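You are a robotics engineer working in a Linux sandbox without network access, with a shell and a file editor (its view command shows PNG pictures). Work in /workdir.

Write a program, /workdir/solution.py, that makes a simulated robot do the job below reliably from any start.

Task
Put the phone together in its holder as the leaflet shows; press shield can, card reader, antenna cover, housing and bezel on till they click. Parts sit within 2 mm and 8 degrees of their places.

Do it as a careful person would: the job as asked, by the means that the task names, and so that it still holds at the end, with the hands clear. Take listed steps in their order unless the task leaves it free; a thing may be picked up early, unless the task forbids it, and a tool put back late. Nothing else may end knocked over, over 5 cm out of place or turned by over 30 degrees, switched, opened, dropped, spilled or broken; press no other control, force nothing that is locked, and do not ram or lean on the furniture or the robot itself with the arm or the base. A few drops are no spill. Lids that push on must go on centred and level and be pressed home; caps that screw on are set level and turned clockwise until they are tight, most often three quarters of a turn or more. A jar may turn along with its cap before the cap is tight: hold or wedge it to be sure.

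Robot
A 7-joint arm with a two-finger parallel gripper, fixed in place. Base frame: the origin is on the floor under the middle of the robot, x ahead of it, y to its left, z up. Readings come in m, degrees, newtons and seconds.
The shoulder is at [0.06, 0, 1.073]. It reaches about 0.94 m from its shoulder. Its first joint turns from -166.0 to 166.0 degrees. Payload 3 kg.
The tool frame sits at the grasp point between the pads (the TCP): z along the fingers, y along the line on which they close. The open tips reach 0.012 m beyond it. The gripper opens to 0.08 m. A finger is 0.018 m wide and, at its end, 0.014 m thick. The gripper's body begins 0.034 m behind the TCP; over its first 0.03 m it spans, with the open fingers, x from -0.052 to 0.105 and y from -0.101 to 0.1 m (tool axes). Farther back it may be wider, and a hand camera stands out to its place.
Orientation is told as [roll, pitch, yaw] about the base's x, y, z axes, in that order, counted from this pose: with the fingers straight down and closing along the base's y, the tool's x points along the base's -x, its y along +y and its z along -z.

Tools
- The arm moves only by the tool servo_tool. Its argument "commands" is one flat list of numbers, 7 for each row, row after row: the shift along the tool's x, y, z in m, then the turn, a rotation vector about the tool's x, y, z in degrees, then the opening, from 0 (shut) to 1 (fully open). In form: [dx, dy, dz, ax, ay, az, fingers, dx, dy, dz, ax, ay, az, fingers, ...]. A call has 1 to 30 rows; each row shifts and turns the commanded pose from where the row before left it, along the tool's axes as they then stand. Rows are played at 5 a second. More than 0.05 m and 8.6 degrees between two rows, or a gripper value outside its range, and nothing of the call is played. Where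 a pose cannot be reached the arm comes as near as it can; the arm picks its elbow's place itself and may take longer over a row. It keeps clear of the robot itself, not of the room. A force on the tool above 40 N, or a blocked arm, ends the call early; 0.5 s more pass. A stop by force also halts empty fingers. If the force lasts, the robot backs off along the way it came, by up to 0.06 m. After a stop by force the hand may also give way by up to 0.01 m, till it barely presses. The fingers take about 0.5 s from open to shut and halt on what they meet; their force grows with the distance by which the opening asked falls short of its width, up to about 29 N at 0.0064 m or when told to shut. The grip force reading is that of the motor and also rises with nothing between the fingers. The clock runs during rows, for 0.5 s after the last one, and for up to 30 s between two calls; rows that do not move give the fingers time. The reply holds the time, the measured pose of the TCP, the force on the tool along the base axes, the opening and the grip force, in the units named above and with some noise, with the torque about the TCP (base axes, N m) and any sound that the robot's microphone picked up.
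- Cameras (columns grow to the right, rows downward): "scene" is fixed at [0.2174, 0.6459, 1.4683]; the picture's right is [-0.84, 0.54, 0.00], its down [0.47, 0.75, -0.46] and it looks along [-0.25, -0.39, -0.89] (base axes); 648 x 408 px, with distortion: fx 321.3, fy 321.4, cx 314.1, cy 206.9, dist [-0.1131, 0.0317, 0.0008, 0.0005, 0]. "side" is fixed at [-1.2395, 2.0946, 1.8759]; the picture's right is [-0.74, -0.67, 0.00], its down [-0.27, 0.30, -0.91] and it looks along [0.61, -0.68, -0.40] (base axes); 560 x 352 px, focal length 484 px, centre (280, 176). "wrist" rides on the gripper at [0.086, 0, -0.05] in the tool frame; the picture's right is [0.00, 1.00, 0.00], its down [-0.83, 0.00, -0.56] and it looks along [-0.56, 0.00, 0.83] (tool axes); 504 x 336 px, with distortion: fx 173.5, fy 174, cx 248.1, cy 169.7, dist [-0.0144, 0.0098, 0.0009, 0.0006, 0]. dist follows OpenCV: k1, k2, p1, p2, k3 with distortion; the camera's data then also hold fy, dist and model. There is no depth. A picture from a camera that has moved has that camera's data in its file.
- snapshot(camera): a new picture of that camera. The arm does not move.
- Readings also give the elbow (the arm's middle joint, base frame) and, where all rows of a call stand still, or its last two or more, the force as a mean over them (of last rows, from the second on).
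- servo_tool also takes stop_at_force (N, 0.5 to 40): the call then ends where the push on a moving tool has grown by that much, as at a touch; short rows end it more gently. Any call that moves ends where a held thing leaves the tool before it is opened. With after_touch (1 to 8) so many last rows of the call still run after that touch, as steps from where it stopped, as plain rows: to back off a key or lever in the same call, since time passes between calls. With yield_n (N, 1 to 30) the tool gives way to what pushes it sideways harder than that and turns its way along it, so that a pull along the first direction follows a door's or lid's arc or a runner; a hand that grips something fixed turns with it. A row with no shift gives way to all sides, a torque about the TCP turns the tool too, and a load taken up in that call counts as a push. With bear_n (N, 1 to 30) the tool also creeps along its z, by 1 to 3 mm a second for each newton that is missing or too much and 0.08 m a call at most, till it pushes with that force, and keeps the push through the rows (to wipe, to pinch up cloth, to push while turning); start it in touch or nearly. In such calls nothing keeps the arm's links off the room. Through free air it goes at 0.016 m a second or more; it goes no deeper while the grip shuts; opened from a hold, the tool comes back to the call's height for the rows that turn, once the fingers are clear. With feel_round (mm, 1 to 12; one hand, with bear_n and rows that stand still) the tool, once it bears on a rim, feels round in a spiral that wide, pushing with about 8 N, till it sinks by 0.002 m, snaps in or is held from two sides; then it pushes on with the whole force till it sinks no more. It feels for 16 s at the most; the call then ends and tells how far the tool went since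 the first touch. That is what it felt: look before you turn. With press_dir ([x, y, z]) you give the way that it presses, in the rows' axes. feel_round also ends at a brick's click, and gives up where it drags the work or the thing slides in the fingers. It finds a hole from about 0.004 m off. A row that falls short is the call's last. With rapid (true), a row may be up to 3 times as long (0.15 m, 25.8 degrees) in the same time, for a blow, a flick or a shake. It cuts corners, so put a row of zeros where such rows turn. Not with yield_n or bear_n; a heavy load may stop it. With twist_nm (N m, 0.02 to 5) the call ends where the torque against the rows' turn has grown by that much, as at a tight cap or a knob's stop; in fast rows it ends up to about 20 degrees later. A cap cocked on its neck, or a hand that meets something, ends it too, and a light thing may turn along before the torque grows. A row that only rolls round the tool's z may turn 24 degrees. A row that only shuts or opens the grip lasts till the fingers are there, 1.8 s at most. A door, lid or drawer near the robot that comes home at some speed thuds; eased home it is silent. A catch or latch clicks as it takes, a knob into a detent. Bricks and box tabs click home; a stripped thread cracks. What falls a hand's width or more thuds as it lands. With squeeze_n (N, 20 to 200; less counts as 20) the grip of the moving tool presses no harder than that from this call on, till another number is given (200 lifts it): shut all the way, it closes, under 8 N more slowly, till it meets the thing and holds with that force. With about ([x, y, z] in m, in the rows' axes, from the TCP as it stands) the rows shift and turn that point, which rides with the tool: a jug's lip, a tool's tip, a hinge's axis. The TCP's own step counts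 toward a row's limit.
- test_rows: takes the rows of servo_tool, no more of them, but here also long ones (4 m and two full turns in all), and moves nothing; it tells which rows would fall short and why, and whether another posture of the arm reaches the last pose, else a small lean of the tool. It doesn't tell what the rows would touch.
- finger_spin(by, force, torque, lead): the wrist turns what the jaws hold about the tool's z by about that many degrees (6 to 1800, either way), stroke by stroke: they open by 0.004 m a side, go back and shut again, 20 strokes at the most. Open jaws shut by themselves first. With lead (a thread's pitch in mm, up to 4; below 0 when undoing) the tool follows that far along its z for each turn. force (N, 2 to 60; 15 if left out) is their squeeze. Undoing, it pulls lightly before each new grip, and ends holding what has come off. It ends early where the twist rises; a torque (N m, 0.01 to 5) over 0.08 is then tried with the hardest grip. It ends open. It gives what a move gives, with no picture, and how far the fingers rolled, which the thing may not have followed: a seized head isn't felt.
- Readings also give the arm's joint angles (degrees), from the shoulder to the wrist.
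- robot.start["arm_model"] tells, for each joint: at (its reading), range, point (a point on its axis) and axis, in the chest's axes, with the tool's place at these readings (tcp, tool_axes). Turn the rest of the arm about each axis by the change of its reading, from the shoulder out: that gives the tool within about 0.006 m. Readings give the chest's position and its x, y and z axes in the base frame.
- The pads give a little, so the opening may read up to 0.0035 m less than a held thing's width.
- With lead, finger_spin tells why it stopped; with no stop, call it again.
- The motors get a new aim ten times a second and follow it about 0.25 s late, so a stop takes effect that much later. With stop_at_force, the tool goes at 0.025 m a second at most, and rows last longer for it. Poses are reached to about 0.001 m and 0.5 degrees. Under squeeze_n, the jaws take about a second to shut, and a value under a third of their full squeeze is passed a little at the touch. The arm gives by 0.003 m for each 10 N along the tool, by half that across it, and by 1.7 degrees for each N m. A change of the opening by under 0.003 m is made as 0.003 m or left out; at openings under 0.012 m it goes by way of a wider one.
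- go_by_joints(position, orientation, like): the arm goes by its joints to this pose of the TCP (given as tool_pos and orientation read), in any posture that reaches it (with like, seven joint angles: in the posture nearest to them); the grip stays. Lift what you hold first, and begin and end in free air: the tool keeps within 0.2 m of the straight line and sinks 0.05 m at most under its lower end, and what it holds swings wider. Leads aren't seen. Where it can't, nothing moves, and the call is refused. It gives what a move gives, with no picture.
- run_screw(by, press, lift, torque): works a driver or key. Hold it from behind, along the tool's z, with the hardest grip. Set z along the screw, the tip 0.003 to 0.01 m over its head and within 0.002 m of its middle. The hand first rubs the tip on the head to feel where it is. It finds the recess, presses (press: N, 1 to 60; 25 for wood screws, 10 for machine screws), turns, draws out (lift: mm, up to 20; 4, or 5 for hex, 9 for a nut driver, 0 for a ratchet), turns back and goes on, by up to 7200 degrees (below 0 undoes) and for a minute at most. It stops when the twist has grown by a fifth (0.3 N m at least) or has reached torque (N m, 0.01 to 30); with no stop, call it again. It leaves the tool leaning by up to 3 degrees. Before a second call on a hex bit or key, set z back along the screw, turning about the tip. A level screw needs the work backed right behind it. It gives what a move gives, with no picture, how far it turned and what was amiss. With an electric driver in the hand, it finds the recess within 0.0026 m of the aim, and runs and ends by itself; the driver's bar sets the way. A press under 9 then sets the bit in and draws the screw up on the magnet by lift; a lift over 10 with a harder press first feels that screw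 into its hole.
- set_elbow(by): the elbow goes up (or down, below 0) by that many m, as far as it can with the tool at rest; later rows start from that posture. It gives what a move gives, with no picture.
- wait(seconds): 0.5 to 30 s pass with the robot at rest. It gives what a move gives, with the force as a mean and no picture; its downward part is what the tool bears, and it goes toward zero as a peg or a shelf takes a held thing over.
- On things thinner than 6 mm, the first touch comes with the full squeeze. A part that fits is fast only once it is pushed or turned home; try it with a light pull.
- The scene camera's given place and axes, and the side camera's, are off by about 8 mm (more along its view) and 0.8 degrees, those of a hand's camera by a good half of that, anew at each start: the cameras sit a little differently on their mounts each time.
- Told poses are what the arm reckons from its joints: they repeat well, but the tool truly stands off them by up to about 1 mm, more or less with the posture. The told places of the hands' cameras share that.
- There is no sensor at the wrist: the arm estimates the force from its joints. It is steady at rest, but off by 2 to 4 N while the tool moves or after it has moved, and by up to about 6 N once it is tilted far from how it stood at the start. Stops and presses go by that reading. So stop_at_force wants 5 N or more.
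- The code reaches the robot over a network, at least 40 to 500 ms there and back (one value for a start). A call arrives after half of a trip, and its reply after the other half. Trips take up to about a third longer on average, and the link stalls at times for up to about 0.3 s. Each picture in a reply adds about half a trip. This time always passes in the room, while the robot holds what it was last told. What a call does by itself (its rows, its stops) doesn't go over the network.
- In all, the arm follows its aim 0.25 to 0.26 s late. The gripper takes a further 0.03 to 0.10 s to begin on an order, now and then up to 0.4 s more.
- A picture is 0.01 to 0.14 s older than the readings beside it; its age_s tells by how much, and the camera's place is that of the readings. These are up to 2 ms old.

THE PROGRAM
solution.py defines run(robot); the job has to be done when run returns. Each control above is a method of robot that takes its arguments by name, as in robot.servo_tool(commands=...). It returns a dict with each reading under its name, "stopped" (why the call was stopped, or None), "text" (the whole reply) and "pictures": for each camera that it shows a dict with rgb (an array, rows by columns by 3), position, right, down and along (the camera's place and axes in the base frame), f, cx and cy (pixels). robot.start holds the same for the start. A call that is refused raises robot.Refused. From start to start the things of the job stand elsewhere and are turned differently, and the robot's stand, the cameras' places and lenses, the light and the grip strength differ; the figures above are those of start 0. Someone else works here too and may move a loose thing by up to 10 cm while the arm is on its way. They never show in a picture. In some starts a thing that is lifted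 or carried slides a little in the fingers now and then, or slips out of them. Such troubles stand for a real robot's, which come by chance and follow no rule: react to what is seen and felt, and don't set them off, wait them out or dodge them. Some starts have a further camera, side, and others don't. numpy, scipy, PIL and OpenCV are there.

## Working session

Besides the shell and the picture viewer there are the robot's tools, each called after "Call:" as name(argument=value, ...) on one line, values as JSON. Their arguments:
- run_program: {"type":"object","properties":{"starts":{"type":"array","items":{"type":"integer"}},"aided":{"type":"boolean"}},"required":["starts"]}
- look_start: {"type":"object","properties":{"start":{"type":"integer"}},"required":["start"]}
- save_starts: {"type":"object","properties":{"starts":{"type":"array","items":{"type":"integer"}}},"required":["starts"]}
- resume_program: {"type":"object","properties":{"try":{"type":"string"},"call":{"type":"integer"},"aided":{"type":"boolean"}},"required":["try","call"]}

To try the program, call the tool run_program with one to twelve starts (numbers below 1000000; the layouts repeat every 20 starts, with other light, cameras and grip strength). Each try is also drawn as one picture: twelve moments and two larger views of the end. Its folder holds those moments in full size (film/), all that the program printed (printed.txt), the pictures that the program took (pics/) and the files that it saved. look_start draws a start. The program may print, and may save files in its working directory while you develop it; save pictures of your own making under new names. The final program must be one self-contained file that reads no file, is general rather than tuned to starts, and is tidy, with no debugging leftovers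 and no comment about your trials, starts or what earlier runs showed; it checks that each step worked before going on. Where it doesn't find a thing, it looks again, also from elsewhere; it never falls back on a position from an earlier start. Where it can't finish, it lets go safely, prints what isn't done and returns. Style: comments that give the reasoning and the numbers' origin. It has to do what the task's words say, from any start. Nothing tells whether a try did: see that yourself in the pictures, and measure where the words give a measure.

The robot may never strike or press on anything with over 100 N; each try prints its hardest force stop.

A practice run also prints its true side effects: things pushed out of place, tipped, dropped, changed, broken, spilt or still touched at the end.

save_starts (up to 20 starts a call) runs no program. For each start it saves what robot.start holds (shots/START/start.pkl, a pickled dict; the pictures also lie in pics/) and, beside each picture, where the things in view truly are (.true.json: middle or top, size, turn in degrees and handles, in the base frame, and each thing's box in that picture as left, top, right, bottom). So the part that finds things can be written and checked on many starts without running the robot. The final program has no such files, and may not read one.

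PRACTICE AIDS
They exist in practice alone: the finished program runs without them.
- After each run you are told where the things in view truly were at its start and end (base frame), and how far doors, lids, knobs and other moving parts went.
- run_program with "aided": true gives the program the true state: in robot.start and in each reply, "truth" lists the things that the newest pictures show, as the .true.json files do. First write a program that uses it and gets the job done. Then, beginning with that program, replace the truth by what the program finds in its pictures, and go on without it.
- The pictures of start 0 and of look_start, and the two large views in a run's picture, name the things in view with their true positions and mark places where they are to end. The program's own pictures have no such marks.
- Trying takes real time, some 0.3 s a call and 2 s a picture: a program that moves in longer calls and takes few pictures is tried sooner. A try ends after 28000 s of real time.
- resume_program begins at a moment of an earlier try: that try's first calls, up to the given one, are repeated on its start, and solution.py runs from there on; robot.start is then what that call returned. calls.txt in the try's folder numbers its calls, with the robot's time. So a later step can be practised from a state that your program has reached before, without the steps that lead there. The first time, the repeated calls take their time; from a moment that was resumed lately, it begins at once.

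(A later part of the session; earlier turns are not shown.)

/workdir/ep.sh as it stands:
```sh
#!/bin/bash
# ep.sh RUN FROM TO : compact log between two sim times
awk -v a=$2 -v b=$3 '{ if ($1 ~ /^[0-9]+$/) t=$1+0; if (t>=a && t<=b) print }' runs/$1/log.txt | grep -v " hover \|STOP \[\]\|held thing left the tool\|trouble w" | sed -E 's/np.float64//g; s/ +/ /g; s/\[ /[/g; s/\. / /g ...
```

Call:
run_program(starts=[205,209,212,219,206,208,215,216,217,218], aided=true)

```text
start 205: the program ran to its end; ended at 898 s after 500 calls; force stops 0; side effects: none; picture: runs/026_start205/film.png
truly, at the start (base frame, m): main camera middle [0.453, 0.528, 0.751], turned -128.0 degrees; small camera middle [0.507, 0.469, 0.751], turned 39.0 degrees; earpiece middle [0.556, 0.567, 0.75], turned 27.0 degrees; loudspeaker middle [0.501, 0.536, 0.75], turned 90.0 degrees; charging port middle [0.388, 0.48, 0.749], turned -151.0 degrees; haptic motor middle [0.425, 0.487, 0.75], turned 28.0 degrees; main board middle [0.288, 0.664, 0.75], turned -144.0 degrees; pouch battery middle [0.328, 0.725, 0.751], turned -45.0 degrees; shield can middle [0.359, 0.511, 0.749], turned -121.0 degrees; card reader middle [0.442, 0.666, 0.749], turned 132.0 degrees; antenna cover middle [0.158, 0.654, 0.749], turned -156.0 degrees; back housing middle [0.226, 0.742, 0.754], turned -45.0 degrees; camera bezel middle [0.435, 0.441, 0.75], turned 59.0 degrees
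truly, at the end (base frame, m): back housing middle [0.357, 0.612, 0.779], turned -45.0 degrees; camera bezel middle [0.388, 0.656, 0.787], turned -45.0 degrees; phone frame middle [0.357, 0.612, 0.774], turned -45.0 degrees; work tray middle [0.357, 0.612, 0.756], turned -45.0 degrees; phone leaflet middle [0.465, 0.876, 0.873], turned -50.0 degrees
END 571 s real 897.8 s sim 501 calls

start 209: the program ran to its end; ended at 3425 s after 937 calls; force stops 0; side effects: none; picture: runs/026_start209/film.png
truly, at the start (base frame, m): main camera middle [0.395, 0.665, 0.751], turned 86.0 degrees; small camera middle [0.46, 0.569, 0.751], turned 61.0 degrees; earpiece middle [0.368, 0.703, 0.749], turned -165.0 degrees; loudspeaker middle [0.388, 0.433, 0.75], turned -135.0 degrees; charging port middle [0.447, 0.505, 0.749], turned -34.0 degrees; haptic motor middle [0.354, 0.597, 0.75], turned 74.0 degrees; main board middle [0.199, 0.544, 0.75], turned -72.0 degrees; pouch battery middle [0.234, 0.779, 0.751], turned -119.0 degrees; shield can middle [0.41, 0.624, 0.749], turned -167.0 degrees; card reader middle [0.289, 0.729, 0.749], turned 154.0 degrees; antenna cover middle [0.151, 0.593, 0.749], turned -12.0 degrees; back housing middle [0.127, 0.706, 0.754], turned -47.0 degrees; camera bezel middle [0.33, 0.403, 0.75], turned 12.0 degrees; phone frame middle [0.286, 0.612, 0.774], turned -45.0 degrees; work tray middle [0.286, 0.612, 0.756], turned -45.0 degrees
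truly, at the end (base frame, m): main camera middle [0.312, 0.661, 0.778], turned -45.0 degrees; small camera middle [0.323, 0.65, 0.778], turned -135.0 degrees; earpiece middle [0.37, 0.704, 0.747], turned -142.0 degrees; loudspeaker middle [0.388, 0.434, 0.75], turned -135.0 degrees; charging port middle [0.447, 0.505, 0.749], turned -34.0 degrees; haptic motor middle [0.354, 0.597, 0.75], turned 74.0 degrees; main board middle [0.199, 0.544, 0.75], turned -72.0 degrees; pouch battery middle [0.239, 0.688, 0.751], turned -119.0 degrees; shield can middle [0.41, 0.624, 0.749], turned -167.0 degrees; card reader middle [0.289, 0.729, 0.749], turned 153.0 degrees; antenna cover middle [0.151, 0.593, 0.749], turned -12.0 degrees; back housing middle [0.127, 0.706, 0.754], turned -47.0 degrees; camera bezel middle [0.33, 0.403, 0.75], turned 12.0 degrees; phone frame middle [0.286, 0.612, 0.774], turned -45.0 degrees; work tray middle [0.286, 0.612, 0.756], turned -45.0 degrees; phone leaflet middle [0.502, 0.759, 0.873], turned -48.0 degrees
END 3016 s real 3424.3 s sim 938 calls

start 212: the program ran to its end; ended at 2745 s after 1374 calls; force stops 2, the hardest at 40 N; side effects: none; picture: runs/026_start212/film.png
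truly, at the start (base frame, m): main camera middle [0.352, 0.363, 0.751], turned -135.0 degrees; small camera middle [0.345, 0.491, 0.751], turned -105.0 degrees; earpiece middle [0.257, 0.335, 0.75], turned -104.0 degrees; charging port middle [0.383, 0.496, 0.749], turned -127.0 degrees; haptic motor middle [0.376, 0.344, 0.75], turned 43.0 degrees; main board middle [0.046, 0.555, 0.75], turned 87.0 degrees; pouch battery middle [0.202, 0.607, 0.751], turned 34.0 degrees; shield can middle [0.31, 0.4, 0.749], turned 134.0 degrees; antenna cover middle [0.175, 0.531, 0.749], turned 0.0 degrees; back housing middle [0.12, 0.636, 0.754], turned -45.0 degrees; camera bezel middle [0.354, 0.571, 0.75], turned 90.0 degrees
truly, at the end (base frame, m): main camera middle [0.367, 0.497, 0.754], turned -137.0 degrees; small camera middle [0.285, 0.547, 0.778], turned 134.0 degrees; earpiece middle [0.378, 0.487, 0.75], turned 162.0 degrees; main board middle [0.345, 0.453, 0.75], turned -44.0 degrees; pouch battery middle [0.2, 0.611, 0.751], turned 34.0 degrees; card reader middle [0.274, 0.645, 0.749], turned 26.0 degrees; antenna cover middle [0.214, 0.475, 0.782], turned 135.0 degrees; back housing middle [0.118, 0.641, 0.754], turned -45.0 degrees; camera bezel middle [0.352, 0.573, 0.75], turned 90.0 degrees; phone frame middle [0.249, 0.509, 0.774], turned -46.0 degrees; phone leaflet middle [0.443, 0.758, 0.873], turned -34.0 degrees; work tray middle [0.248, 0.509, 0.756], turned -45.0 degrees
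END 1740 s real 2745.1 s sim 1375 calls

start 219: the program ran to its end; ended at 1005 s after 530 calls; force stops 4, the hardest at 40 N; side effects: none; picture: runs/026_start219/film.png
truly, at the start (base frame, m): main camera middle [0.245, 0.643, 0.751], turned -33.0 degrees; small camera middle [0.457, 0.444, 0.751], turned -168.0 degrees; earpiece middle [0.354, 0.242, 0.75], turned 13.0 degrees; loudspeaker middle [0.433, 0.373, 0.75], turned -73.0 degrees; charging port middle [0.332, 0.271, 0.749], turned -117.0 degrees; haptic motor middle [0.388, 0.418, 0.75], turned 93.0 degrees; main board middle [0.247, 0.469, 0.75], turned 166.0 degrees; pouch battery middle [0.301, 0.559, 0.751], turned -24.0 degrees; shield can middle [0.425, 0.48, 0.749], turned 71.0 degrees; card reader middle [0.468, 0.339, 0.749], turned -137.0 degrees; antenna cover middle [0.188, 0.41, 0.749], turned 2.0 degrees; back housing middle [0.191, 0.566, 0.754], turned -45.0 degrees; camera bezel middle [0.488, 0.397, 0.75], turned -164.0 degrees
truly, at the end (base frame, m): pouch battery middle [0.316, 0.429, 0.778], turned -45.0 degrees; back housing middle [0.322, 0.435, 0.779], turned -45.0 degrees; camera bezel middle [0.353, 0.479, 0.787], turned -45.0 degrees; phone frame middle [0.322, 0.435, 0.774], turned -45.0 degrees; work tray middle [0.322, 0.435, 0.756], turned -45.0 degrees; phone leaflet middle [0.531, 0.625, 0.873], turned -48.0 degrees
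END 630 s real 1004.2 s sim 531 calls

start 206: the program ran to its end; ended at 1157 s after 552 calls; force stops 0; side effects: none; picture: runs/026_start206/film.png
truly, at the start (base frame, m): main camera middle [0.309, 0.815, 0.751], turned 119.0 degrees; small camera middle [0.278, 0.838, 0.751], turned 142.0 degrees; earpiece middle [0.449, 0.554, 0.75], turned -129.0 degrees; loudspeaker middle [0.41, 0.506, 0.75], turned -68.0 degrees; charging port middle [0.349, 0.548, 0.749], turned -127.0 degrees; haptic motor middle [0.491, 0.535, 0.75], turned 62.0 degrees; main board middle [0.249, 0.686, 0.75], turned 21.0 degrees; pouch battery middle [0.293, 0.761, 0.751], turned -45.0 degrees; shield can middle [0.289, 0.529, 0.749], turned -45.0 degrees; card reader middle [0.376, 0.453, 0.749], turned -64.0 degrees; antenna cover middle [0.206, 0.636, 0.749], turned -92.0 degrees; back housing middle [0.128, 0.713, 0.754], turned -14.0 degrees; camera bezel middle [0.521, 0.613, 0.75], turned 130.0 degrees; phone frame middle [0.322, 0.647, 0.774], turned -45.0 degrees; work tray middle [0.322, 0.647, 0.756], turned -45.0 degrees
truly, at the end (base frame, m): main board middle [0.344, 0.67, 0.777], turned -45.0 degrees; pouch battery middle [0.315, 0.641, 0.778], turned -45.0 degrees; antenna cover middle [0.288, 0.613, 0.782], turned 135.0 degrees; back housing middle [0.322, 0.648, 0.779], turned -45.0 degrees; camera bezel middle [0.353, 0.691, 0.787], turned -46.0 degrees; phone frame middle [0.322, 0.648, 0.774], turned -45.0 degrees; work tray middle [0.322, 0.647, 0.756], turned -45.0 degrees; phone leaflet middle [0.541, 0.843, 0.873], turned -36.0 degrees
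END 669 s real 1156.5 s sim 553 calls

start 208: the program ran to its end; ended at 821 s after 471 calls; force stops 1, the hardest at 40 N; side effects: none; picture: runs/026_start208/film.png
truly, at the start (base frame, m): main camera middle [0.587, 0.426, 0.751], turned 122.0 degrees; small camera middle [0.485, 0.389, 0.751], turned -84.0 degrees; earpiece middle [0.554, 0.431, 0.75], turned 50.0 degrees; loudspeaker middle [0.435, 0.37, 0.75], turned 28.0 degrees; charging port middle [0.407, 0.409, 0.749], turned -137.0 degrees; haptic motor middle [0.631, 0.494, 0.75], turned 176.0 degrees; main board middle [0.381, 0.566, 0.75], turned -45.0 degrees; pouch battery middle [0.434, 0.619, 0.751], turned -45.0 degrees; shield can middle [0.552, 0.297, 0.749], turned -66.0 degrees; card reader middle [0.535, 0.399, 0.749], turned -33.0 degrees; antenna cover middle [0.349, 0.462, 0.749], turned 175.0 degrees; back housing middle [0.332, 0.636, 0.754], turned -45.0 degrees; camera bezel middle [0.576, 0.368, 0.75], turned -160.0 degrees
truly, at the end (base frame, m): pouch battery middle [0.457, 0.499, 0.778], turned -45.0 degrees; back housing middle [0.464, 0.506, 0.779], turned -45.0 degrees; camera bezel middle [0.494, 0.549, 0.787], turned -45.0 degrees; phone frame middle [0.464, 0.506, 0.774], turned -45.0 degrees; work tray middle [0.463, 0.506, 0.756], turned -45.0 degrees; phone leaflet middle [0.658, 0.727, 0.873], turned -34.0 degrees
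END 563 s real 820.7 s sim 472 calls

start 215: the program ran to its end; ended at 915 s after 490 calls; force stops 1, the hardest at 40 N; side effects: none; picture: runs/026_start215/film.png
truly, at the start (base frame, m): main camera middle [0.049, 0.566, 0.751], turned -34.0 degrees; small camera middle [0.429, 0.489, 0.751], turned 48.0 degrees; earpiece middle [0.292, 0.299, 0.75], turned 118.0 degrees; loudspeaker middle [0.378, 0.508, 0.75], turned 108.0 degrees; charging port middle [0.366, 0.442, 0.749], turned -51.0 degrees; haptic motor middle [0.339, 0.559, 0.75], turned 148.0 degrees; main board middle [0.1, 0.497, 0.75], turned -51.0 degrees; pouch battery middle [0.222, 0.619, 0.751], turned -45.0 degrees; shield can middle [0.318, 0.403, 0.749], turned 47.0 degrees; card reader middle [0.303, 0.614, 0.749], turned 153.0 degrees; antenna cover middle [0.158, 0.54, 0.749], turned -168.0 degrees; back housing middle [0.12, 0.636, 0.754], turned -45.0 degrees; camera bezel middle [0.223, 0.37, 0.75], turned -53.0 degrees; phone frame middle [0.251, 0.506, 0.774], turned -45.0 degrees; work tray middle [0.251, 0.506, 0.756], turned -45.0 degrees
truly, at the end (base frame, m): back housing middle [0.251, 0.506, 0.779], turned -45.0 degrees; camera bezel middle [0.282, 0.55, 0.787], turned -45.0 degrees; phone frame middle [0.251, 0.506, 0.774], turned -45.0 degrees; work tray middle [0.251, 0.506, 0.756], turned -45.0 degrees; phone leaflet middle [0.483, 0.71, 0.873], turned -53.0 degrees
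END 590 s real 914.7 s sim 491 calls

start 216: the program ran to its end; ended at 938 s after 524 calls; force stops 1, the hardest at 40 N; side effects: none; picture: runs/026_start216/film.png
truly, at the start (base frame, m): main camera middle [0.334, 0.639, 0.751], turned -129.0 degrees; small camera middle [0.368, 0.321, 0.751], turned -87.0 degrees; earpiece middle [0.394, 0.291, 0.75], turned -41.0 degrees; loudspeaker middle [0.515, 0.327, 0.75], turned -89.0 degrees; charging port middle [0.547, 0.385, 0.749], turned 57.0 degrees; haptic motor middle [0.564, 0.31, 0.75], turned 11.0 degrees; main board middle [0.31, 0.496, 0.75], turned -45.0 degrees; pouch battery middle [0.363, 0.549, 0.751], turned -45.0 degrees; shield can middle [0.429, 0.241, 0.749], turned -135.0 degrees; card reader middle [0.388, 0.596, 0.749], turned 33.0 degrees; antenna cover middle [0.27, 0.455, 0.749], turned -45.0 degrees; back housing middle [0.262, 0.566, 0.754], turned -45.0 degrees; camera bezel middle [0.331, 0.344, 0.75], turned 136.0 degrees; phone frame middle [0.392, 0.435, 0.774], turned -45.0 degrees; work tray middle [0.392, 0.435, 0.756], turned -45.0 degrees; phone leaflet middle [0.639, 0.585, 0.873], turned -42.0 degrees
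truly, at the end (base frame, m): back housing middle [0.393, 0.435, 0.779], turned -45.0 degrees; camera bezel middle [0.424, 0.479, 0.787], turned -45.0 degrees; phone frame middle [0.393, 0.435, 0.774], turned -45.0 degrees; work tray middle [0.393, 0.435, 0.756], turned -45.0 degrees; phone leaflet middle [0.639, 0.585, 0.873], turned -42.0 degrees
END 641 s real 937.5 s sim 525 calls

start 217: the program ran to its end; ended at 2954 s after 868 calls; force stops 1, the hardest at 40 N; side effects: none; picture: runs/026_start217/film.png
truly, at the start (base frame, m): main camera middle [0.355, 0.366, 0.751], turned 78.0 degrees; small camera middle [0.281, 0.378, 0.751], turned -154.0 degrees; earpiece middle [0.437, 0.296, 0.75], turned 79.0 degrees; loudspeaker middle [0.38, 0.31, 0.75], turned -135.0 degrees; charging port middle [0.453, 0.539, 0.749], turned -131.0 degrees; haptic motor middle [0.433, 0.376, 0.75], turned 179.0 degrees; main board middle [0.178, 0.492, 0.75], turned 124.0 degrees; pouch battery middle [0.328, 0.584, 0.751], turned -45.0 degrees; shield can middle [0.525, 0.445, 0.749], turned 25.0 degrees; card reader middle [0.455, 0.407, 0.749], turned 28.0 degrees; antenna cover middle [0.284, 0.486, 0.749], turned -150.0 degrees; back housing middle [0.226, 0.601, 0.754], turned -45.0 degrees; camera bezel middle [0.421, 0.573, 0.75], turned -45.0 degrees; phone frame middle [0.357, 0.47, 0.774], turned -45.0 degrees; work tray middle [0.357, 0.47, 0.756], turned -45.0 degrees; phone leaflet middle [0.628, 0.603, 0.873], turned -33.0 degrees
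truly, at the end (base frame, m): main camera middle [0.383, 0.519, 0.778], turned -135.0 degrees; small camera middle [0.394, 0.508, 0.778], turned -45.0 degrees; earpiece middle [0.405, 0.496, 0.777], turned 135.0 degrees; charging port middle [0.326, 0.433, 0.776], turned -45.0 degrees; main board middle [0.32, 0.519, 0.762], turned -93.0 degrees; pouch battery middle [0.328, 0.584, 0.751], turned -45.0 degrees; shield can middle [0.525, 0.446, 0.749], turned 25.0 degrees; antenna cover middle [0.323, 0.436, 0.782], turned 133.0 degrees; back housing middle [0.226, 0.601, 0.754], turned -45.0 degrees; camera bezel middle [0.421, 0.573, 0.75], turned -45.0 degrees; phone frame middle [0.357, 0.47, 0.774], turned -45.0 degrees; work tray middle [0.357, 0.47, 0.756], turned -45.0 degrees; phone leaflet middle [0.628, 0.603, 0.873], turned -33.0 degrees
END 3998 s real 2953.8 s sim 869 calls

start 218: the program ran to its end; ended at 1441 s after 758 calls; force stops 1, the hardest at 40 N; side effects: none; picture: runs/026_start218/film.png
truly, at the start (base frame, m): main camera middle [0.469, 0.494, 0.751], turned -61.0 degrees; small camera middle [0.279, 0.753, 0.751], turned -140.0 degrees; earpiece middle [0.363, 0.677, 0.75], turned -58.0 degrees; loudspeaker middle [0.521, 0.523, 0.75], turned 108.0 degrees; charging port middle [0.404, 0.642, 0.749], turned 32.0 degrees; haptic motor middle [0.339, 0.423, 0.75], turned 16.0 degrees; main board middle [0.26, 0.622, 0.75], turned 31.0 degrees; pouch battery middle [0.293, 0.69, 0.751], turned -45.0 degrees; shield can middle [0.263, 0.486, 0.749], turned 96.0 degrees; card reader middle [0.399, 0.376, 0.749], turned 124.0 degrees; antenna cover middle [0.17, 0.578, 0.749], turned -112.0 degrees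; back housing middle [0.182, 0.679, 0.754], turned -44.0 degrees; camera bezel middle [0.459, 0.532, 0.75], turned -134.0 degrees; phone frame middle [0.322, 0.576, 0.774], turned -45.0 degrees; work tray middle [0.322, 0.576, 0.756], turned -45.0 degrees
truly, at the end (base frame, m): pouch battery middle [0.315, 0.57, 0.778], turned -45.0 degrees; back housing middle [0.322, 0.577, 0.779], turned -45.0 degrees; camera bezel middle [0.353, 0.62, 0.787], turned -45.0 degrees; phone frame middle [0.322, 0.577, 0.774], turned -45.0 degrees; work tray middle [0.322, 0.576, 0.756], turned -45.0 degrees; phone leaflet middle [0.578, 0.736, 0.873], turned -54.0 degrees
END 820 s real 1440.6 s sim 759 calls
```

```bash
cd /workdir; ./ep.sh 026_start209 0 1000 | cut -c1-150 | head -70; echo; grep FINAL runs/026_*/log.txt | cut -c1-200
```

```text
0 p0 mat [304 616 735 138] 0.98437
8 p2 holder [(array([285.6, 608.5, 750 , -45 ]), (2.019985106117057)), (array([285.6, 608.5, 750 , 135 ]), (1.917642486759445
68 p10 cal 23 [-3.3 4.1 2.7 -0.2 0.3 0.4] [286.2 611.7 747.2 -44.8] [-0.3 0.1 17.8] -0 t0 leaf 0.86 (array([-0.2, 1.8]), (-0.
114 p24 srv [] low [('earpiece', 0.54)] ('earpiece', '[-206.6 227.5 -7.2] 60 t53')
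159 p25 feel 0.2 8.2
176 p25 pick SMALL CAMERA like 1.63 t0 s0 l-12 g4 None [-0.5 -0.1 -0.2] -0 t0 floor 0.1
182 p25 grip w 10.1 lead 1.1 
196 p25 aside -0.0
217 p26 pick SMALL CAMERA like 1.67 t0 s0 l0 g4 0 [-0.2 -0.1 -0.2] -1 t0 floor 0.1
223 p26 grip w 9.9 lead 2.8 
239 p26 put [0 0] high 1.3
244 p26 put [0 0] high 1.2
252 p27 seat [0.4 0.2] -1.9 like 1.02 m1.7 [-0.3 -0.1 -0.2] -1 t15
260 p27 top 1.9
276 p27 rubbed 0.1
315 p28 pick MAIN CAMERA like 2.34 t45 s0 l0 g4 None [0.4 -0.4 -0.2] -0 t0 floor 0.2
321 p28 grip w 18.6 lead 1.0 
333 p28 aside -0.5
353 p29 pick MAIN CAMERA like 2.01 t0 s0 l0 g4 0 [-0.3 -0 -0.2] -0 t0 floor 0.2
359 p29 grip w 13.1 lead 2.6 
373 p29 put [0 0] high 0.1
379 p30 seat [0.3 -0.1] 0.4 like 2.09 m2.9 [-0.6 -0 -0.2] -0 t0
387 p30 top 0.0
397 p32 inspect earpiece over/30 [10 17] like 0.93 at [212 -106 -7] true [-6 122 -7] t47
420 p32 pick EARPIECE like 0.93 t270 s13.4282 l0 g4 None [234.8 -212.3 -0.2] 70 t47 floor 7.1
426 p32 grip w 0.0 lead 0.3 
earpiece: the fingers are empty
473 p46 srv ['earpiece'] low []
473 p46 try earpiece over [10 16] like 0.96 at [-60 170 -7] true [-6 122 -7] t47
509 p48 inspect earpiece over [16 6] like 0.52 at [-53 178 -7] true [-6 122 -7] t47
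509 p48 try earpiece over [10 16] like 0.92 at [1 167 -7] true [-6 122 -7] t47
519 p50 inspect earpiece over [16 6] like 0.81 at [16 166 -7] true [-6 122 -7] t47
519 p50 try earpiece over [10 16] like 0.92 at [-42 169 -7] true [-6 122 -7] t47
527 p52 inspect earpiece over [10 16] like 0.33 at [-54 178 -7] true [-6 122 -7] t47
527 p52 try earpiece over [10 16] like 0.90 at [-26 168 -7] true [-6 122 -7] t47
534 p54 inspect earpiece over [10 16] like 0.20 at [-17 173 -7] true [-6 122 -7] t47
534 p54 try earpiece over [16 6] like 0.67 at [191 -105 7] true [-6 122 -7] t47
550 p56 inspect earpiece over [16 6] like 0.77 at [196 -102 0] true [-6 122 -7] t47
574 p56 feel -4.5 -0.1
574 p56 try earpiece over [16 6] like 0.65 at [-28 -36 24] true [-6 122 -7] t47
586 p58 inspect earpiece over [16 6] like 1.39 at [-42 -27 24] true [-6 122 -7] t47
629 p58 feel -9.7 -0.2
629 p58 try earpiece over [10 16] like 0.63 at [186 35 4] true [-6 122 -7] t47
638 p60 inspect earpiece over [10 16] like 1.10 at [188 36 4] true [-6 122 -7] t47
659 p60 feel -4.8 -0.3
659 p60 try earpiece over [16 6] like 0.63 at [204 -110 0] true [-6 122 -7] t46
669 p62 inspect earpiece over [16 6] like 1.29 at [214 -108 0] true [-6 122 -7] t46
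696 p62 feel -9.8 0.2
696 p62 try earpiece over [16 6] like 0.57 at [24 160 -7] true [-6 122 -7] t46
706 p64 inspect earpiece over [16 6] like 0.70 at [14 165 -7] true [-6 122 -7] t46
706 p64 try earpiece over [10 16] like 0.50 at [-80 87 4] true [-6 122 -7] t46
715 p66 inspect earpiece over [10 16] like 0.90 at [-81 85 4] true [-6 122 -7] t46
734 p66 feel -5.0 0.3
734 p66 try earpiece up [16 10] like 0.48 at [-15 49 32] true [-6 122 -7] t46
752 p68 inspect earpiece over [16 6] like 1.15 at [-22 50 28] true [-6 122 -7] t46
792 p68 feel -2.8 0.2
792 p68 try earpiece over [16 6] like 0.35 at [-36 -47 18] true [-5 123 -7] t46
802 p70 inspect earpiece over [10 16] like 1.05 at [-45 -29 0] true [-5 123 -7] t46
earpiece: it is nowhere to be seen
874 p84 srv [] low [('earpiece', 0.64)] ('earpiece', '[-207.4 226.8 -7.2] 68 t46')
911 p86 inspect earpiece over [16 6] like 1.22 at [214 -108 0] true [-5 123 -7] t46
935 p86 feel -10.0 0.0
935 p86 try earpiece over [10 16] like 0.79 at [259 168 -7] true [-5 123 -7] t45
972 p88 inspect earpiece over [10 16] like 0.87 at [247 156 -7] true [-6 124 -7] t42
972 p88 try earpiece over [16 6] like 0.63 at [-91 -116 -7] true [-6 124 -7] t42
997 p90 inspect earpiece over [10 16] like 0.75 at [-90 -118 -7] true [-6 124 -7] t42
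997 p90 try earpiece up [16 10] like 0.57 at [-10 -109 7] true [-6 124 -7] t42

runs/026_start205/log.txt:FINAL 13 [('antenna cover', '[-0.2  1.7  2.1] 0 t0')]
runs/026_start206/log.txt:FINAL 13 []
runs/026_start208/log.txt:FINAL 13 []
runs/026_start209/log.txt:FINAL 2 []
runs/026_start212/log.txt:FINAL 4 [('charging port', '[-4.5  0.6 -0.5] -1 t0'), ('loudspeaker', '[-4.3  0.7 -0.5] -0 t0'), ('haptic motor', '[-4.1  1.3 -0.5] -0 t0'), ('antenna cover', '[-4.1  0.6  0.
runs/026_start215/log.txt:FINAL 13 []
runs/026_start216/log.txt:FINAL 13 []
runs/026_start217/log.txt:FINAL 7 []
runs/026_start218/log.txt:FINAL 13 []
runs/026_start219/log.txt:FINAL 13 []
```

```bash
cd /workdir; ./ep.sh 026_start217 500 1300 | head -70
```

```text
514 p43 pick MAIN BOARD like 1.90 t270 s0 l0 g4 0 [0.1 0.3 -0.3] 0 t0 floor 0.2
519 p43 grip w 49.1 lead 1.2 
535 p43 aside -1.2
544 p45 inspect board over [50 4] like 0.44 at [-114 -87 0] true [-53 7 -0] t38
588 p59 srv ['board'] low []
588 p59 try board up [50 22] like -1.00 at [-57 15 0] true [-53 7 -0] t38
634 p61 feel 17.1 23.3
645 p61 pick MAIN BOARD like 1.04 t180 s25 l0 g4 None [-1.2 1.5 -17.4] -2 t37 floor 0.9
650 p61 grip w 0.0 lead 0.2 
board: the fingers are empty
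683 p75 srv ['board'] low []
683 p75 try board over [50 4] like 0.63 at [7 -92 18] true [-54 8 -0] t37
727 p77 inspect board over [50 4] like 0.60 at [8 -90 0] true [-54 8 -0] t37
766 p77 feel -4.1 -0.1
766 p77 try board over [50 4] like 0.54 at [-205 26 14] true [-54 8 -0] t37
777 p79 inspect board over [50 4] like 0.54 at [-222 25 0] true [-54 8 -0] t37
818 p79 feel -8.1 -0.1
818 p79 try board over [50 4] like 0.45 at [-32 5 24] true [-54 8 -0] t37
829 p81 inspect board over/50 [37 22] like 0.55 at [-40 4 18] true [-54 8 -0] t37
879 p81 feel -29.8 0.4
879 p81 try board over [50 4] like 0.42 at [42 -22 24] true [-60 7 5] t25
897 p83 inspect board over [50 4] like 0.72 at [45 -12 24] true [-59 8 -0] t32
943 p83 feel -21.9 -0.4
943 p83 try board over [50 4] like 0.40 at [-126 25 7] true [-59 8 -0] t32
950 p85 inspect board over [50 4] like 0.42 at [-113 29 0] true [-59 8 -0] t32
950 p85 try board over [50 4] like 0.39 at [49 19 18] true [-59 8 -0] t32
989 p87 inspect board over [50 4] like 0.61 at [54 22 0] true [-59 8 -0] t32
1027 p87 feel -4.0 0.0
1027 p87 try board over [50 4] like 0.34 at [-179 -72 0] true [-59 8 -0] t32
1035 p89 inspect board over [50 22] like 0.34 at [-177 -77 0] true [-59 8 -0] t32
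1035 p89 try board over [50 22] like 0.28 at [194 -100 0] true [-59 8 -0] t32
1077 p91 inspect board over [50 4] like 0.70 at [191 -109 0] true [-59 8 -0] t32
1120 p91 feel -22.1 -0.1
1120 p91 try board over [50 22] like 0.24 at [188 -108 0] true [-59 8 -0] t32
1129 p93 inspect board over [50 4] like 0.59 at [195 -114 -7] true [-59 8 -0] t32
1166 p93 feel -14.8 0.2
1166 p93 try board over [50 22] like 0.19 at [200 -108 0] true [-59 8 -0] t32
1175 p95 inspect board up/30 [50 22] like 0.59 at [195 -106 -7] true [-59 8 -0] t32
1209 p95 feel -9.4 0.0
1209 p95 try board over [50 4] like 0.11 at [-167 124 -7] true [-59 8 -0] t32
1218 p97 inspect board over [50 4] like 0.55 at [-156 120 -7] true [-59 8 -0] t32
1259 p97 feel -15.0 0.0
1259 p97 try board over [50 4] like 0.09 at [-98 124 -7] true [-59 8 -0] t32
1269 p99 inspect board over [50 4] like 0.52 at [-110 122 0] true [-59 8 -0] t32
```

```bash
cd /workdir; ./ep.sh 026_start212 60 3000 | grep -v " try \| grip " | head -130 | cut -c1-110; grep -v "^ *[0-9]" runs/026_start212/log.txt | tail -4 | cut -c1-200
```

```text
93 p24 srv [] low []
133 p25 feel 0.2 8.2
143 p25 pick SMALL CAMERA like 1.79 t0 s0 l0 g4 0 [-0.4 -0.3 -0.5] -0 t0 floor 0.1
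162 p25 put [0 0] high -0.1
167 p26 seat [0.6 0.6] 0.0 like 1.72 m2.5 [1.4 0 -0.5] -0 t0
173 p26 top 0.0
186 p27 pick MAIN CAMERA like 2.30 t180 s0 l0 g4 0 [-0.8 0.8 -0.5] -1 t0 floor 0.1
204 p27 put [0 0] high 0.0
209 p28 seat [-0.1 -0.5] 0.0 like 1.91 m2.3 [0.5 -0.6 -0.5] -0 t0
216 p28 top 0.0
228 p29 pick EARPIECE like 2.97 t0 s0 l0 g4 0 [-0.6 -0.3 -0.5] 0 t0 floor 0.2
245 p29 put [0 0] high -0.2
250 p30 seat [0.1 -0.2] -0.3 like 3.06 m3.2 [0.2 0 -0.5] -0 t0
257 p30 top 0.1
271 p31 pick CHARGING PORT like 1.69 t180 s0 l0 g4 0 [-0.3 1.1 -0.5] -1 t0 floor 0.0
287 p31 put [0 0] high -0.1
292 p32 seat [-0.2 -0.4] 0.0 like 1.78 m2.2 [0.5 -0.1 -0.5] -0 t0
299 p32 top -0.2
312 p33 pick LOUDSPEAKER like 1.13 t90 s-4.5 l0 g4 None [0.8 -0.6 -0.5] -0 t0 floor 0.1
325 p33 aside 0.2
341 p34 pick LOUDSPEAKER like 1.35 t180 s0 l0 g4 0 [0.7 0 -0.5] -0 t0 floor 0.2
355 p34 put [0 0] high 1.3
359 p34 put [0 0] high -0.1
365 p35 seat [-0.5 0.5] -0.3 like 1.34 m2.1 [-0 0.6 -0.5] -0 t0
371 p35 top -0.1
384 p36 pick HAPTIC MOTOR like 2.18 t0 s3.5 l0 g4 0 [-0.1 -0.1 -0.5] -1 t0 floor 0.2
406 p36 put [0 0] high -0.5
411 p37 seat [-0.4 -0.3] -0.6 like 2.04 m2.7 [0.1 -0.1 -0.5] -0 t0
417 p37 top 0.0
420 p38 seat [-0.4 0.2] -0.6 like 2.07 m2.6 [0.5 -0.1 -0.5] -0 t0
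426 p38 top -0.1
429 p39 seat [-0.3 0.6] -0.3 like 1.85 m2.8 [-0 0.6 -0.5] -0 t0
440 p39 top 0.0
442 p40 seat [-0.7 -0.2] 0.0 like 1.57 m2.1 [0.1 -0.1 -0.5] -0 t0
448 p40 top -0.1
461 p41 pick ANTENNA COVER like 1.39 t0 s5 l0 g2 1 [-0.7 -0.2 -0.5] 0 t0 floor 0.2
481 p41 put [0 0] high -0.4
486 p42 seat [-0.3 0.4] -0.2 like 1.87 m2.6 [0.1 0.6 1 ] -0 t0
493 p42 top -0.2
 STOP ['stopped in row 4: the force on the tool passed its limit at 40 N (the readings are from after the stop
500 p42 press 7.5 1.1 True
515 p43 pick MAIN BOARD like 2.26 t270 s0 l0 g4 0 [-0.3 -0.6 -0.5] 0 t0 floor 0.0
536 p43 aside -1.3
547 p45 inspect board over [50 22] like 0.35 at [-117 -89 0] true [-80 -12 -0] t180
592 p59 srv ['board'] low []
628 p61 inspect board over [50 22] like 1.33 at [-81 -12 0] true [-80 -12 -0] t180
665 p61 feel -0.3 5.9
677 p61 pick MAIN BOARD like 1.33 t0 s25 l0 g4 None [-0.3 0.5 -0.5] -0 t180 floor 0.0
690 p61 aside -0.4
708 p63 inspect board over [50 22] like 1.66 at [-105 -82 0] true [-105 -82 -0] t180
725 p63 feel -0.2 6.0
745 p63 pick MAIN BOARD like 1.66 t90 s8 l36 g4 -10 [0.4 -0.1 -0.5] 0 t180 floor 0.3
811 p77 srv ['board'] low []
849 p79 inspect board over [50 22] like 0.70 at [253 -96 -7] true [253 -96 -7] t180
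881 p79 feel -0.3 5.9
893 p79 pick MAIN BOARD like 0.70 t90 s-5.5 l0 g4 None [-0.6 0.1 -0.2] 0 t180 floor 0.3
906 p79 aside -0.2
917 p81 inspect board over [50 22] like 1.18 at [191 -83 0] true [191 -83 -0] t180
932 p81 feel -0.4 5.8
947 p81 pick MAIN BOARD like 1.18 t270 s8 l36 g4 -10 [0.6 -0.5 -0.5] 1 t180 floor -0.2
991 p81 aside -13.0
1002 p83 inspect board over [50 4] like 0.63 at [188 -92 0] true [253 -98 -7] t180
1026 p83 feel -22.1 -0.1
1061 p97 srv ['board'] low []
1098 p99 inspect board over [50 22] like 0.67 at [253 -98 -7] true [253 -98 -7] t180
1126 p99 feel -0.2 6.0
1139 p99 pick MAIN BOARD like 0.67 t90 s0 l12 g4 None [-0.1 0.6 -0.3] 0 t180 floor 0.3
1155 p99 aside 0.9
1166 p101 inspect board over [50 22] like 1.17 at [191 -83 0] true [191 -83 -0] t180
1181 p101 feel -0.3 5.9
1195 p101 pick MAIN BOARD like 1.17 t90 s8 l36 g4 -10 [-0.6 0 -0.5] 0 t180 floor -0.2
1226 p101 turned w 49.2
1237 p101 aside -4.6
1252 p102 pick MAIN BOARD like 2.02 t90 s0 l0 g4 0 [0.3 -0.1 -0.5] 0 t0 floor 0.1
1268 p102 put [0 0] high 1.1
1273 p102 put [-1.2 0 ] high 1.2
1279 p102 put [0 -1.2] high 1.1
1284 p102 put [0 1.2] high 0.9
1290 p102 put [1.2 0 ] high 0.9
1299 p102 aside 0.3
1305 p103 seat [-3.5 0.3] -0.8 like 1.74 m2.4 [-2.8 0 -0.5] -1 t0
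1308 p104 seat [-3.2 0.1] -1.1 like 1.55 m1.9 [-2.8 0 -0.5] -1 t0
1310 p105 seat [-3.2 0.1] -0.8 like 1.98 m2.3 [-2.4 0.8 -0.5] -1 t0
1313 p106 seat [-3.1 0.6] -0.8 like 2.38 m3.2 [-2.4 0.8 -0.5] -1 t0
1314 p107 seat [-3.1 0.1] -1.0 like 2.88 m3.2 [-2.7 0 -0.5] -1 t0
1324 p108 seat [-3.4 0.4] -1.0 like 3.02 m3.3 [-2.7 0 -0.5] -1 t0
1326 p109 inspect sc up [11 11] like 1.86 at [-5 53 28] true [-4 53 27] t0
1336 p109 feel -1.2 1.8
1347 p109 pick SMALL CAMERA like 1.86 t0 s0 l-20 g4 None [-0.2 0.5 -0.3] -0 t0 floor 2.8
1371 p109 aside 0.0
1387 p110 pick SMALL CAMERA like 2.04 t0 s0 l0 g4 0 [0 0.2 -0.5] 1 t0 floor 0.2
1409 p110 put [0 0] high 5.2
1417 p110 aside -0.2
1432 p111 pick SMALL CAMERA like 2.02 t0 s0 l0 g4 0 [0.3 0 -0.5] -0 t0 floor 0.1
 TOUCH again 3.2 2.0
1448 p111 put [0 0] high 2.0
1453 p111 put [0 0] high 1.9
1458 p112 seat [-2.7 0.7] -0.8 like 1.95 m3.4 [-2.1 0.8 -0.5] -0 t16
1461 p113 seat [-2.9 0.9] 0.0 like 1.96 m3.4 [-2.1 0.8 -0.5] -0 t16
1467 p114 inspect sc up [11 11] like 1.26 at [-4 53 28] true [-3 53 27] t16
1474 p114 feel 0.9 1.9
1485 p114 pick SMALL CAMERA like 1.26 t0 s0 l12 g4 None [-0.5 -0.5 -2.4] -1 t15 floor 0.7
1500 p114 aside 1.8
1517 p115 pick SMALL CAMERA like 1.81 t0 s0 l0 g4 0 [-0.2 0.1 -0.5] -0 t0 floor 0.0
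1534 p115 put [0 0] high 3.0
1571 p129 srv ['earpiece'] low [('sc', 0.7)] ('mc', '[-191.7 158.6 26.5] -0 t0') ('sc', '[-189.4 163 26.5] -2 
1619 p131 feel -7.9 0.1
1627 p132 inspect sc up [11 11] like 2.00 at [-3 53 28] true [-2 53 27] t18
1635 p132 feel 1.1 7.5
1637 p133 seat [-2.6 0.4] -0.4 like 1.97 m3.4 [-0.7 0.8 -0.5] -0 t17
1647 p134 seat [-2.5 0.5] -1.5 like 1.92 m3.4 [-0.7 0.8 -0.5] -0 t17
1657 p134 top 2.0
1671 p134 rubbed 0.3
1678 p136 inspect mc over [14 14] like 1.22 at [172 -106 0] true [-20 53 27] t0
 STOP ['stopped in row 4: the force on the tool passed its limit at 40 N (the readings are from after the stop
mc: stopped in row 4: the force on the tool passed its limit at 40 N (the readings are from after the stop); t
1734 p150 srv [] low [('earpiece', 0.66)] ('mc', '[-199.8 148.7 26.5] 3 t0') ('earpiece', '[-187.4 152.3 26.5]
1768 p152 inspect mc over [14 14] like 1.19 at [172 -106 0] true [-20 53 27] t0
1789 p152 feel -8.1 -0.1
1803 p154 inspect mc over [14 6] like 0.48 at [-217 55 14] true [-20 53 27] t0
1831 p156 inspect mc over [14 6] like 0.53 at [223 -8 -7] true [-20 53 27] t0
1849 p156 feel -7.3 -0.3
1886 p158 inspect mc over [14 14] like 1.26 at [171 -106 0] true [-20 53 27] t0
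1908 p158 feel -8.2 -0.2
1913 p159 inspect mc up [14 14] like 2.16 at [-20 53 28] true [-20 53 27] t0
1922 p159 feel -1.0 5.4
1931 p159 pick MAIN CAMERA like 2.16 t0 s0 l0 g4 None [1.3 0.2 -0.5] 0 t0 floor 2.6
1944 p159 aside 0.3
1951 p160 seat [-4.2 0.8] -0.4 like 1.78 m2.6 [-3.5 0.8 -0.5] -0 t0
1955 p161 seat [-4.3 0.4] 0.0 like 1.72 m2.5 [-3.5 0.8 -0.5] -0 t0
   TOUCH again 4.9 3.2
   TOUCH again 5.9 2.6
Stopped: the small camera would not go in. Not fitted: small camera, main camera, earpiece, main board, shield can, card reader, pouch battery, back housing, camera bezel
FINAL 4 [('charging port', '[-4.5  0.6 -0.5] -1 t0'), ('loudspeaker', '[-4.3  0.7 -0.5] -0 t0'), ('haptic motor', '[-4.1  1.3 -0.5] -0 t0'), ('antenna cover', '[-4.1  0.6  0. ] -0 t0')]
```

```bash
cd /workdir; for r in 212 217; do awk '$1>=514 && $1<=545 || $1!~/^[0-9]+$/ && p; {p=($1>=514 && $1<=545)}' runs/026_start$r/log.txt | cut -c1-200; done; echo; awk '{ if ($1 ~ /^[0-9]+$/) t=$1+0; if ((t>=745 && t<=800)||(t>=947&&t<=995)) print }' runs/026_start212/log.txt | cut -c1-220; head -3 runs/026_start212/calls.txt | cut -c1-200; python summ.py 26 | awk '/^==/{p=($2!~/209|212|217/)} p' | cut -c1-150 | grep -v "STOP\|FINAL" | head -70
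```

```text
 515 277 p43 pick MAIN BOARD like 2.26 t270 s0 l0 g4 0 [-0.3 -0.6 -0.5] 0 t0 floor 0.0 [ 0.2 -0.1]
 520 281 p43 grip w 49.0 lead 1.2 [ 0.3 -0.1]
   STOP ['stopped in row 26: the held thing left the tool; the commanded pose is now the measured one'] [37.4, 32.7, 33.1, 123.0, -32.9, 33.1, -88.3] [0.0, 0.1, -177.1]
 527 283 p43 trouble w 37.6 [-33.1   5.3  63.4]
 536 287 p43 aside -1.3
 514 287 p43 pick MAIN BOARD like 1.90 t270 s0 l0 g4 0 [ 0.1  0.3 -0.3] 0 t0 floor 0.2 [1.1 0.1]
 519 291 p43 grip w 49.1 lead 1.2 [0.5 0.6]
   STOP ['stopped in row 23: the held thing left the tool; the commanded pose is now the measured one'] [21.1, 36.2, 37.2, 119.6, -36.9, 36.0, -116.0] [-0.2, -0.2, -160.2]
 526 293 p43 trouble w 34.3 [-19.5  12.9  63.4]
 535 297 p43 aside -1.2
 544 304 p45 inspect main board over [50.  4.] like 0.44 at [-114.  -87.    0.] true at [-53.   7.  -0.] t38

 745 361 p63 pick MAIN BOARD like 1.66 t90 s8 l36 g4 -10 [ 0.4 -0.1 -0.5] 0 t180 floor 0.3 [ 0.  -0.1]
 750 365 p63 grip w 49.0 lead 0.6 [0.2 0.1]
   STOP ['stopped in row 3: the held thing left the tool; the commanded pose is now the measured one'] [46.7, 18.9, -0.6, 153.2, 0.9, 7.9, 90.3] [0.0, -0.1, -45.0]
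main board: stopped in row 3: the held thing left the tool; the commanded pose is now the measured one
 775 377 p63 trouble w 24.3 [216.8 -90.   21.8]
 947 443 p81 pick MAIN BOARD like 1.18 t270 s8 l36 g4 -10 [ 0.6 -0.5 -0.5] 1 t180 floor -0.2 [-0.2  0.2]
 951 447 p81 grip w 49.0 lead 0.7 [ 0.1 -1.1]
   STOP ['stopped in row 3: the held thing left the tool; the commanded pose is now the measured one'] [43.1, 18.7, 1.8, 153.2, -3.9, 8.3, 93.5] [-0.2, 0.0, -44.8]
main board: stopped in row 3: the held thing left the tool; the commanded pose is now the measured one
 974 458 p81 trouble w 39.3 [216.8 -90.5  22.7]
 991 465 p81 aside -13.0
1 4.6 s servo_tool
2 6.0 s servo_tool
3 6.2 s snapshot
== runs/026_start205
     133 59 p25 feel 0.2 8.2
   charging   328 166 p32 put [0. 0.] high 1.7 [-0.1 -0.4]
   loudspeak  TOUCH again 6.8 0.4
== runs/026_start206
    leaf 0.63 (([2.8, 1.2]), (0.0))
     158 63 p25 feel -0.4 7.6
   small cam small camera: the fingers are empty
   small cam  183 76 p25 trouble w 0.0 [-166.6 103.2 15. ]
     233 107 p39 survey missing [] low [('camera bezel', 0.65)]
   small cam  274 112 p40 feel -0.2 7.8
     678 305 p56 pick ANTENNA COVER like 1.00 t0 s5 l0 g2 1 [-0.1 -0.4 0. ] -0 t0 floor -0.2 [-0.1 0.2]
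   card read  890 413 p64 top -1.2
   camera be 1151 548 p75 press 19.5 31.9 True
== runs/026_start208
     134 61 p25 feel -0.1 7.9
   main came  201 100 p27 put [0. 0.] high 1.6 [0. 0.4]
   main came  206 102 p27 put [0. 0.] high 1.6 [0.7 0.4]
   main came  211 107 p28 seat [1. 0.2] 1.1 like 2.76 m3.4 [ 1.4 0.8 -0.3] -0 t12
   main came  217 110 p28 top 2.0
   main came  232 116 p28 rubbed -0.1
   shield ca  556 308 p45 put [0. 0.] high -1.5 [-0.2 -0.2]
   camera be  816 467 p58 press 16.5 27.2 True
== runs/026_start215
     143 59 p25 feel 0.2 8.2
== runs/026_start216
     136 61 p25 feel 0.0 8.0
   haptic mo haptic motor: the fingers are empty
   haptic mo  366 194 p35 trouble w 0.0 [207.1 30.4 14.7]
   haptic mo  439 228 p50 feel 0.0 5.5
== runs/026_start218
     142 61 p25 feel 0.1 8.1
   small cam small camera: stopped in row 7: the held thing left the tool; the commanded pose is now the measured one
   small cam  169 73 p25 trouble w 0.0 [-1.2 52.3 65.1]
     209 103 p39 survey missing [] low [('camera bezel', 0.76), ('small camera', 0.67)] ('small camera', '[-183.9 160. 28.8] 10 t0')
   small cam  251 109 p40 feel -7.7 -3.9
   small cam  251 109 p40 try small camera up [11. 11.] like -1.00 at [-5. 53. 30.] true at [-6. 54. 29.] t0
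   small cam  258 112 p41 inspect small camera up [11. 11.] like 1.29 at [-7. 54. 28.] true at [-6. 54. 29.] t0
   small cam  265 115 p41 feel 1.5 7.9
   haptic mo  655 321 p57 seat [1.7 0. ] -0.6 like 1.12 m1.9 [ 0.7 0.4 -0.2] 0 t0
    1021 519 p75 pick BACK HOUSING like 1.97 t270 s0 l0 g4 0 [ 0.3 -0.3 -0.2] 0 t0 floor 1.8 [ 0.9 -0.1]
   back hous 1036 528 p75 put [0. 0.] high 2.2 [-0.2 0.2]
   back hous 1041 531 p75 put [-1.2 0. ] high 2.0 [-0.4 1.2]
   back hous 1046 533 p75 put [-1.2 0. ] high 2.2 [-0.5 1.3]
   back hous 1051 536 p75 put [ 0. -1.2] high 2.2 [-0.6 0.4]
   back hous 1059 541 p75 put [0. 1.2] high 5.2 [1.5 0.4]
   back hous 1067 545 p75 aside 2.0
   back hous 1143 587 p80 put [0. 0.] high 2.6 [0.7 0.2]
   back hous 1147 590 p80 put [-1.2 0. ] high 2.7 [0.4 0.9]
   back hous  TOUCH again 5.4 2.8
   back hous 1156 595 p80 put [ 0. -1.2] high 2.8 [-0.5 0.2]
   back hous 1162 600 p80 put [0. 1.2] high 5.8 [1.4 0.3]
   back hous 1170 604 p80 aside 2.4
   back hous 1246 646 p85 put [0. 0.] high 2.9 [-0.3 0.4]
   back hous 1251 649 p85 put [-1.2 0. ] high 3.1 [-0.1 1.1]
   back hous 1256 652 p85 put [ 0. -1.2] high 3.0 [-0.7 0.4]
   back hous 1263 657 p85 put [0. 1.2] high 6.2 [1.3 0.7]
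   back hous 1270 661 p85 aside 2.6
   camera be 1435 754 p93 press 16.5 27.4 True
== runs/026_start219
     151 60 p25 feel 0.3 8.3
   main came earpiece: stopped in row 17: the force on the tool passed its limit at 40 N (the readings are from after the stop); the commanded pose is
   main came  250 113 p29 trouble w 18.5 [ 159.9 -112.1 13. ]
   main came earpiece: stopped in row 16: the force on the tool passed its limit at 40 N (the readings are from after the stop); the commanded pose is
   main came  262 120 p30 trouble w 18.5 [ 160.8 -111.8 12.3]
   main came earpiece: stopped in row 19: the force on the tool passed its limit at 40 N (the readings are from after the stop); the commanded pose is
   main came  275 127 p31 trouble w 18.5 [ 160.9 -111.3 12.4]
   pouch bat  834 430 p55 put [0. 0.] high 1.7 [0.1 0. ]
```

```bash
cd /workdir; awk '{ if ($1 ~ /^[0-9]+$/) t=$1+0; if (t>=225 && t<=300) print }' runs/026_start219/log.txt | grep -v "^earpiece" | sed -E 's/\(the readings.*measured one//' | cut -c1-220; echo; ./ep.sh 026_start218 1010 1370 | grep -v "seat\| top "; grep -h " hover " runs/026_start218/log.txt | tail -6
```

```text
 225  98 p27 put [0. 0.] high 0.2 [0.1 0.2]
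 230 103 p28 seat [0.2 0.2] 0.0 like 2.33 m3.0 [-0.5  0.2  0. ] -0 t0
 237 106 p28 top 0.1
   STOP ['stopped in row 17: the force on the tool passed its limit at 40 N '] [31.1, 19.7, 4.2, 155.7, -17.4, 4.9, 39.7] [0.0, 0.0, 12.6]
 250 113 p29 trouble w 18.5 [ 159.9 -112.1   13. ]
   STOP ['stopped in row 16: the force on the tool passed its limit at 40 N '] [30.8, 19.8, 4.3, 155.6, -17.5, 4.9, 40.1] [0.0, 0.0, 12.2]
 262 120 p30 trouble w 18.5 [ 160.8 -111.8   12.3]
   STOP ['stopped in row 19: the force on the tool passed its limit at 40 N '] [30.5, 19.9, 4.5, 155.5, -17.9, 5.0, 39.5] [0.0, 0.0, 13.1]
 275 127 p31 trouble w 18.5 [ 160.9 -111.3   12.4]
 289 134 p32 pick EARPIECE like 3.12 t0 s3 l0 g4 1 [0.6 0.4 0. ] 0 t0 floor 0.2 [ 0.2 -0.1]
 294 138 p32 grip w 9.0 lead 2.8 [0.2 0. ]
 298 140 p32 hover w 9.0

1021 p75 pick BACK HOUSING like 1.97 t270 s0 l0 g4 0 [0.3 -0.3 -0.2] 0 t0 floor 1.8
1027 p75 grip w 59.5 lead 3.0 
1036 p75 put [0 0] high 2.2
1041 p75 put [-1.2 0 ] high 2.0
1046 p75 put [-1.2 0 ] high 2.2
1051 p75 put [0 -1.2] high 2.2
1059 p75 put [0 1.2] high 5.2
1067 p75 aside 2.0
1128 p80 pick BACK HOUSING like 1.90 t270 s0 l0 g4 0 [0.6 -0 -0.2] -0 t0 floor -0.1
1134 p80 grip w 59.5 lead 3.8 
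1143 p80 put [0 0] high 2.6
1147 p80 put [-1.2 0 ] high 2.7
 TOUCH again 5.4 2.8
1156 p80 put [0 -1.2] high 2.8
1162 p80 put [0 1.2] high 5.8
1170 p80 aside 2.4
1232 p85 pick BACK HOUSING like 1.94 t270 s0 l0 g4 0 [1.4 -0.1 -0.2] 0 t0 floor 0.4
1237 p85 grip w 59.5 lead 2.8 
1246 p85 put [0 0] high 2.9
1251 p85 put [-1.2 0 ] high 3.1
1256 p85 put [0 -1.2] high 3.0
1263 p85 put [0 1.2] high 6.2
1270 p85 aside 2.6
1333 p90 pick BACK HOUSING like 2.01 t90 s0 l0 g4 0 [0.5 0.3 -0.2] 0 t0 floor 0.0
1338 p90 grip w 59.5 lead 2.9 
1349 p90 put [0 0] high 0.2
 945 477 p69 hover w 47.0
1031 525 p75 hover w 59.5
1138 584 p80 hover w 59.5
1241 643 p85 hover w 59.5
1342 700 p90 hover w 59.5
1400 732 p92 hover w 19.2
```

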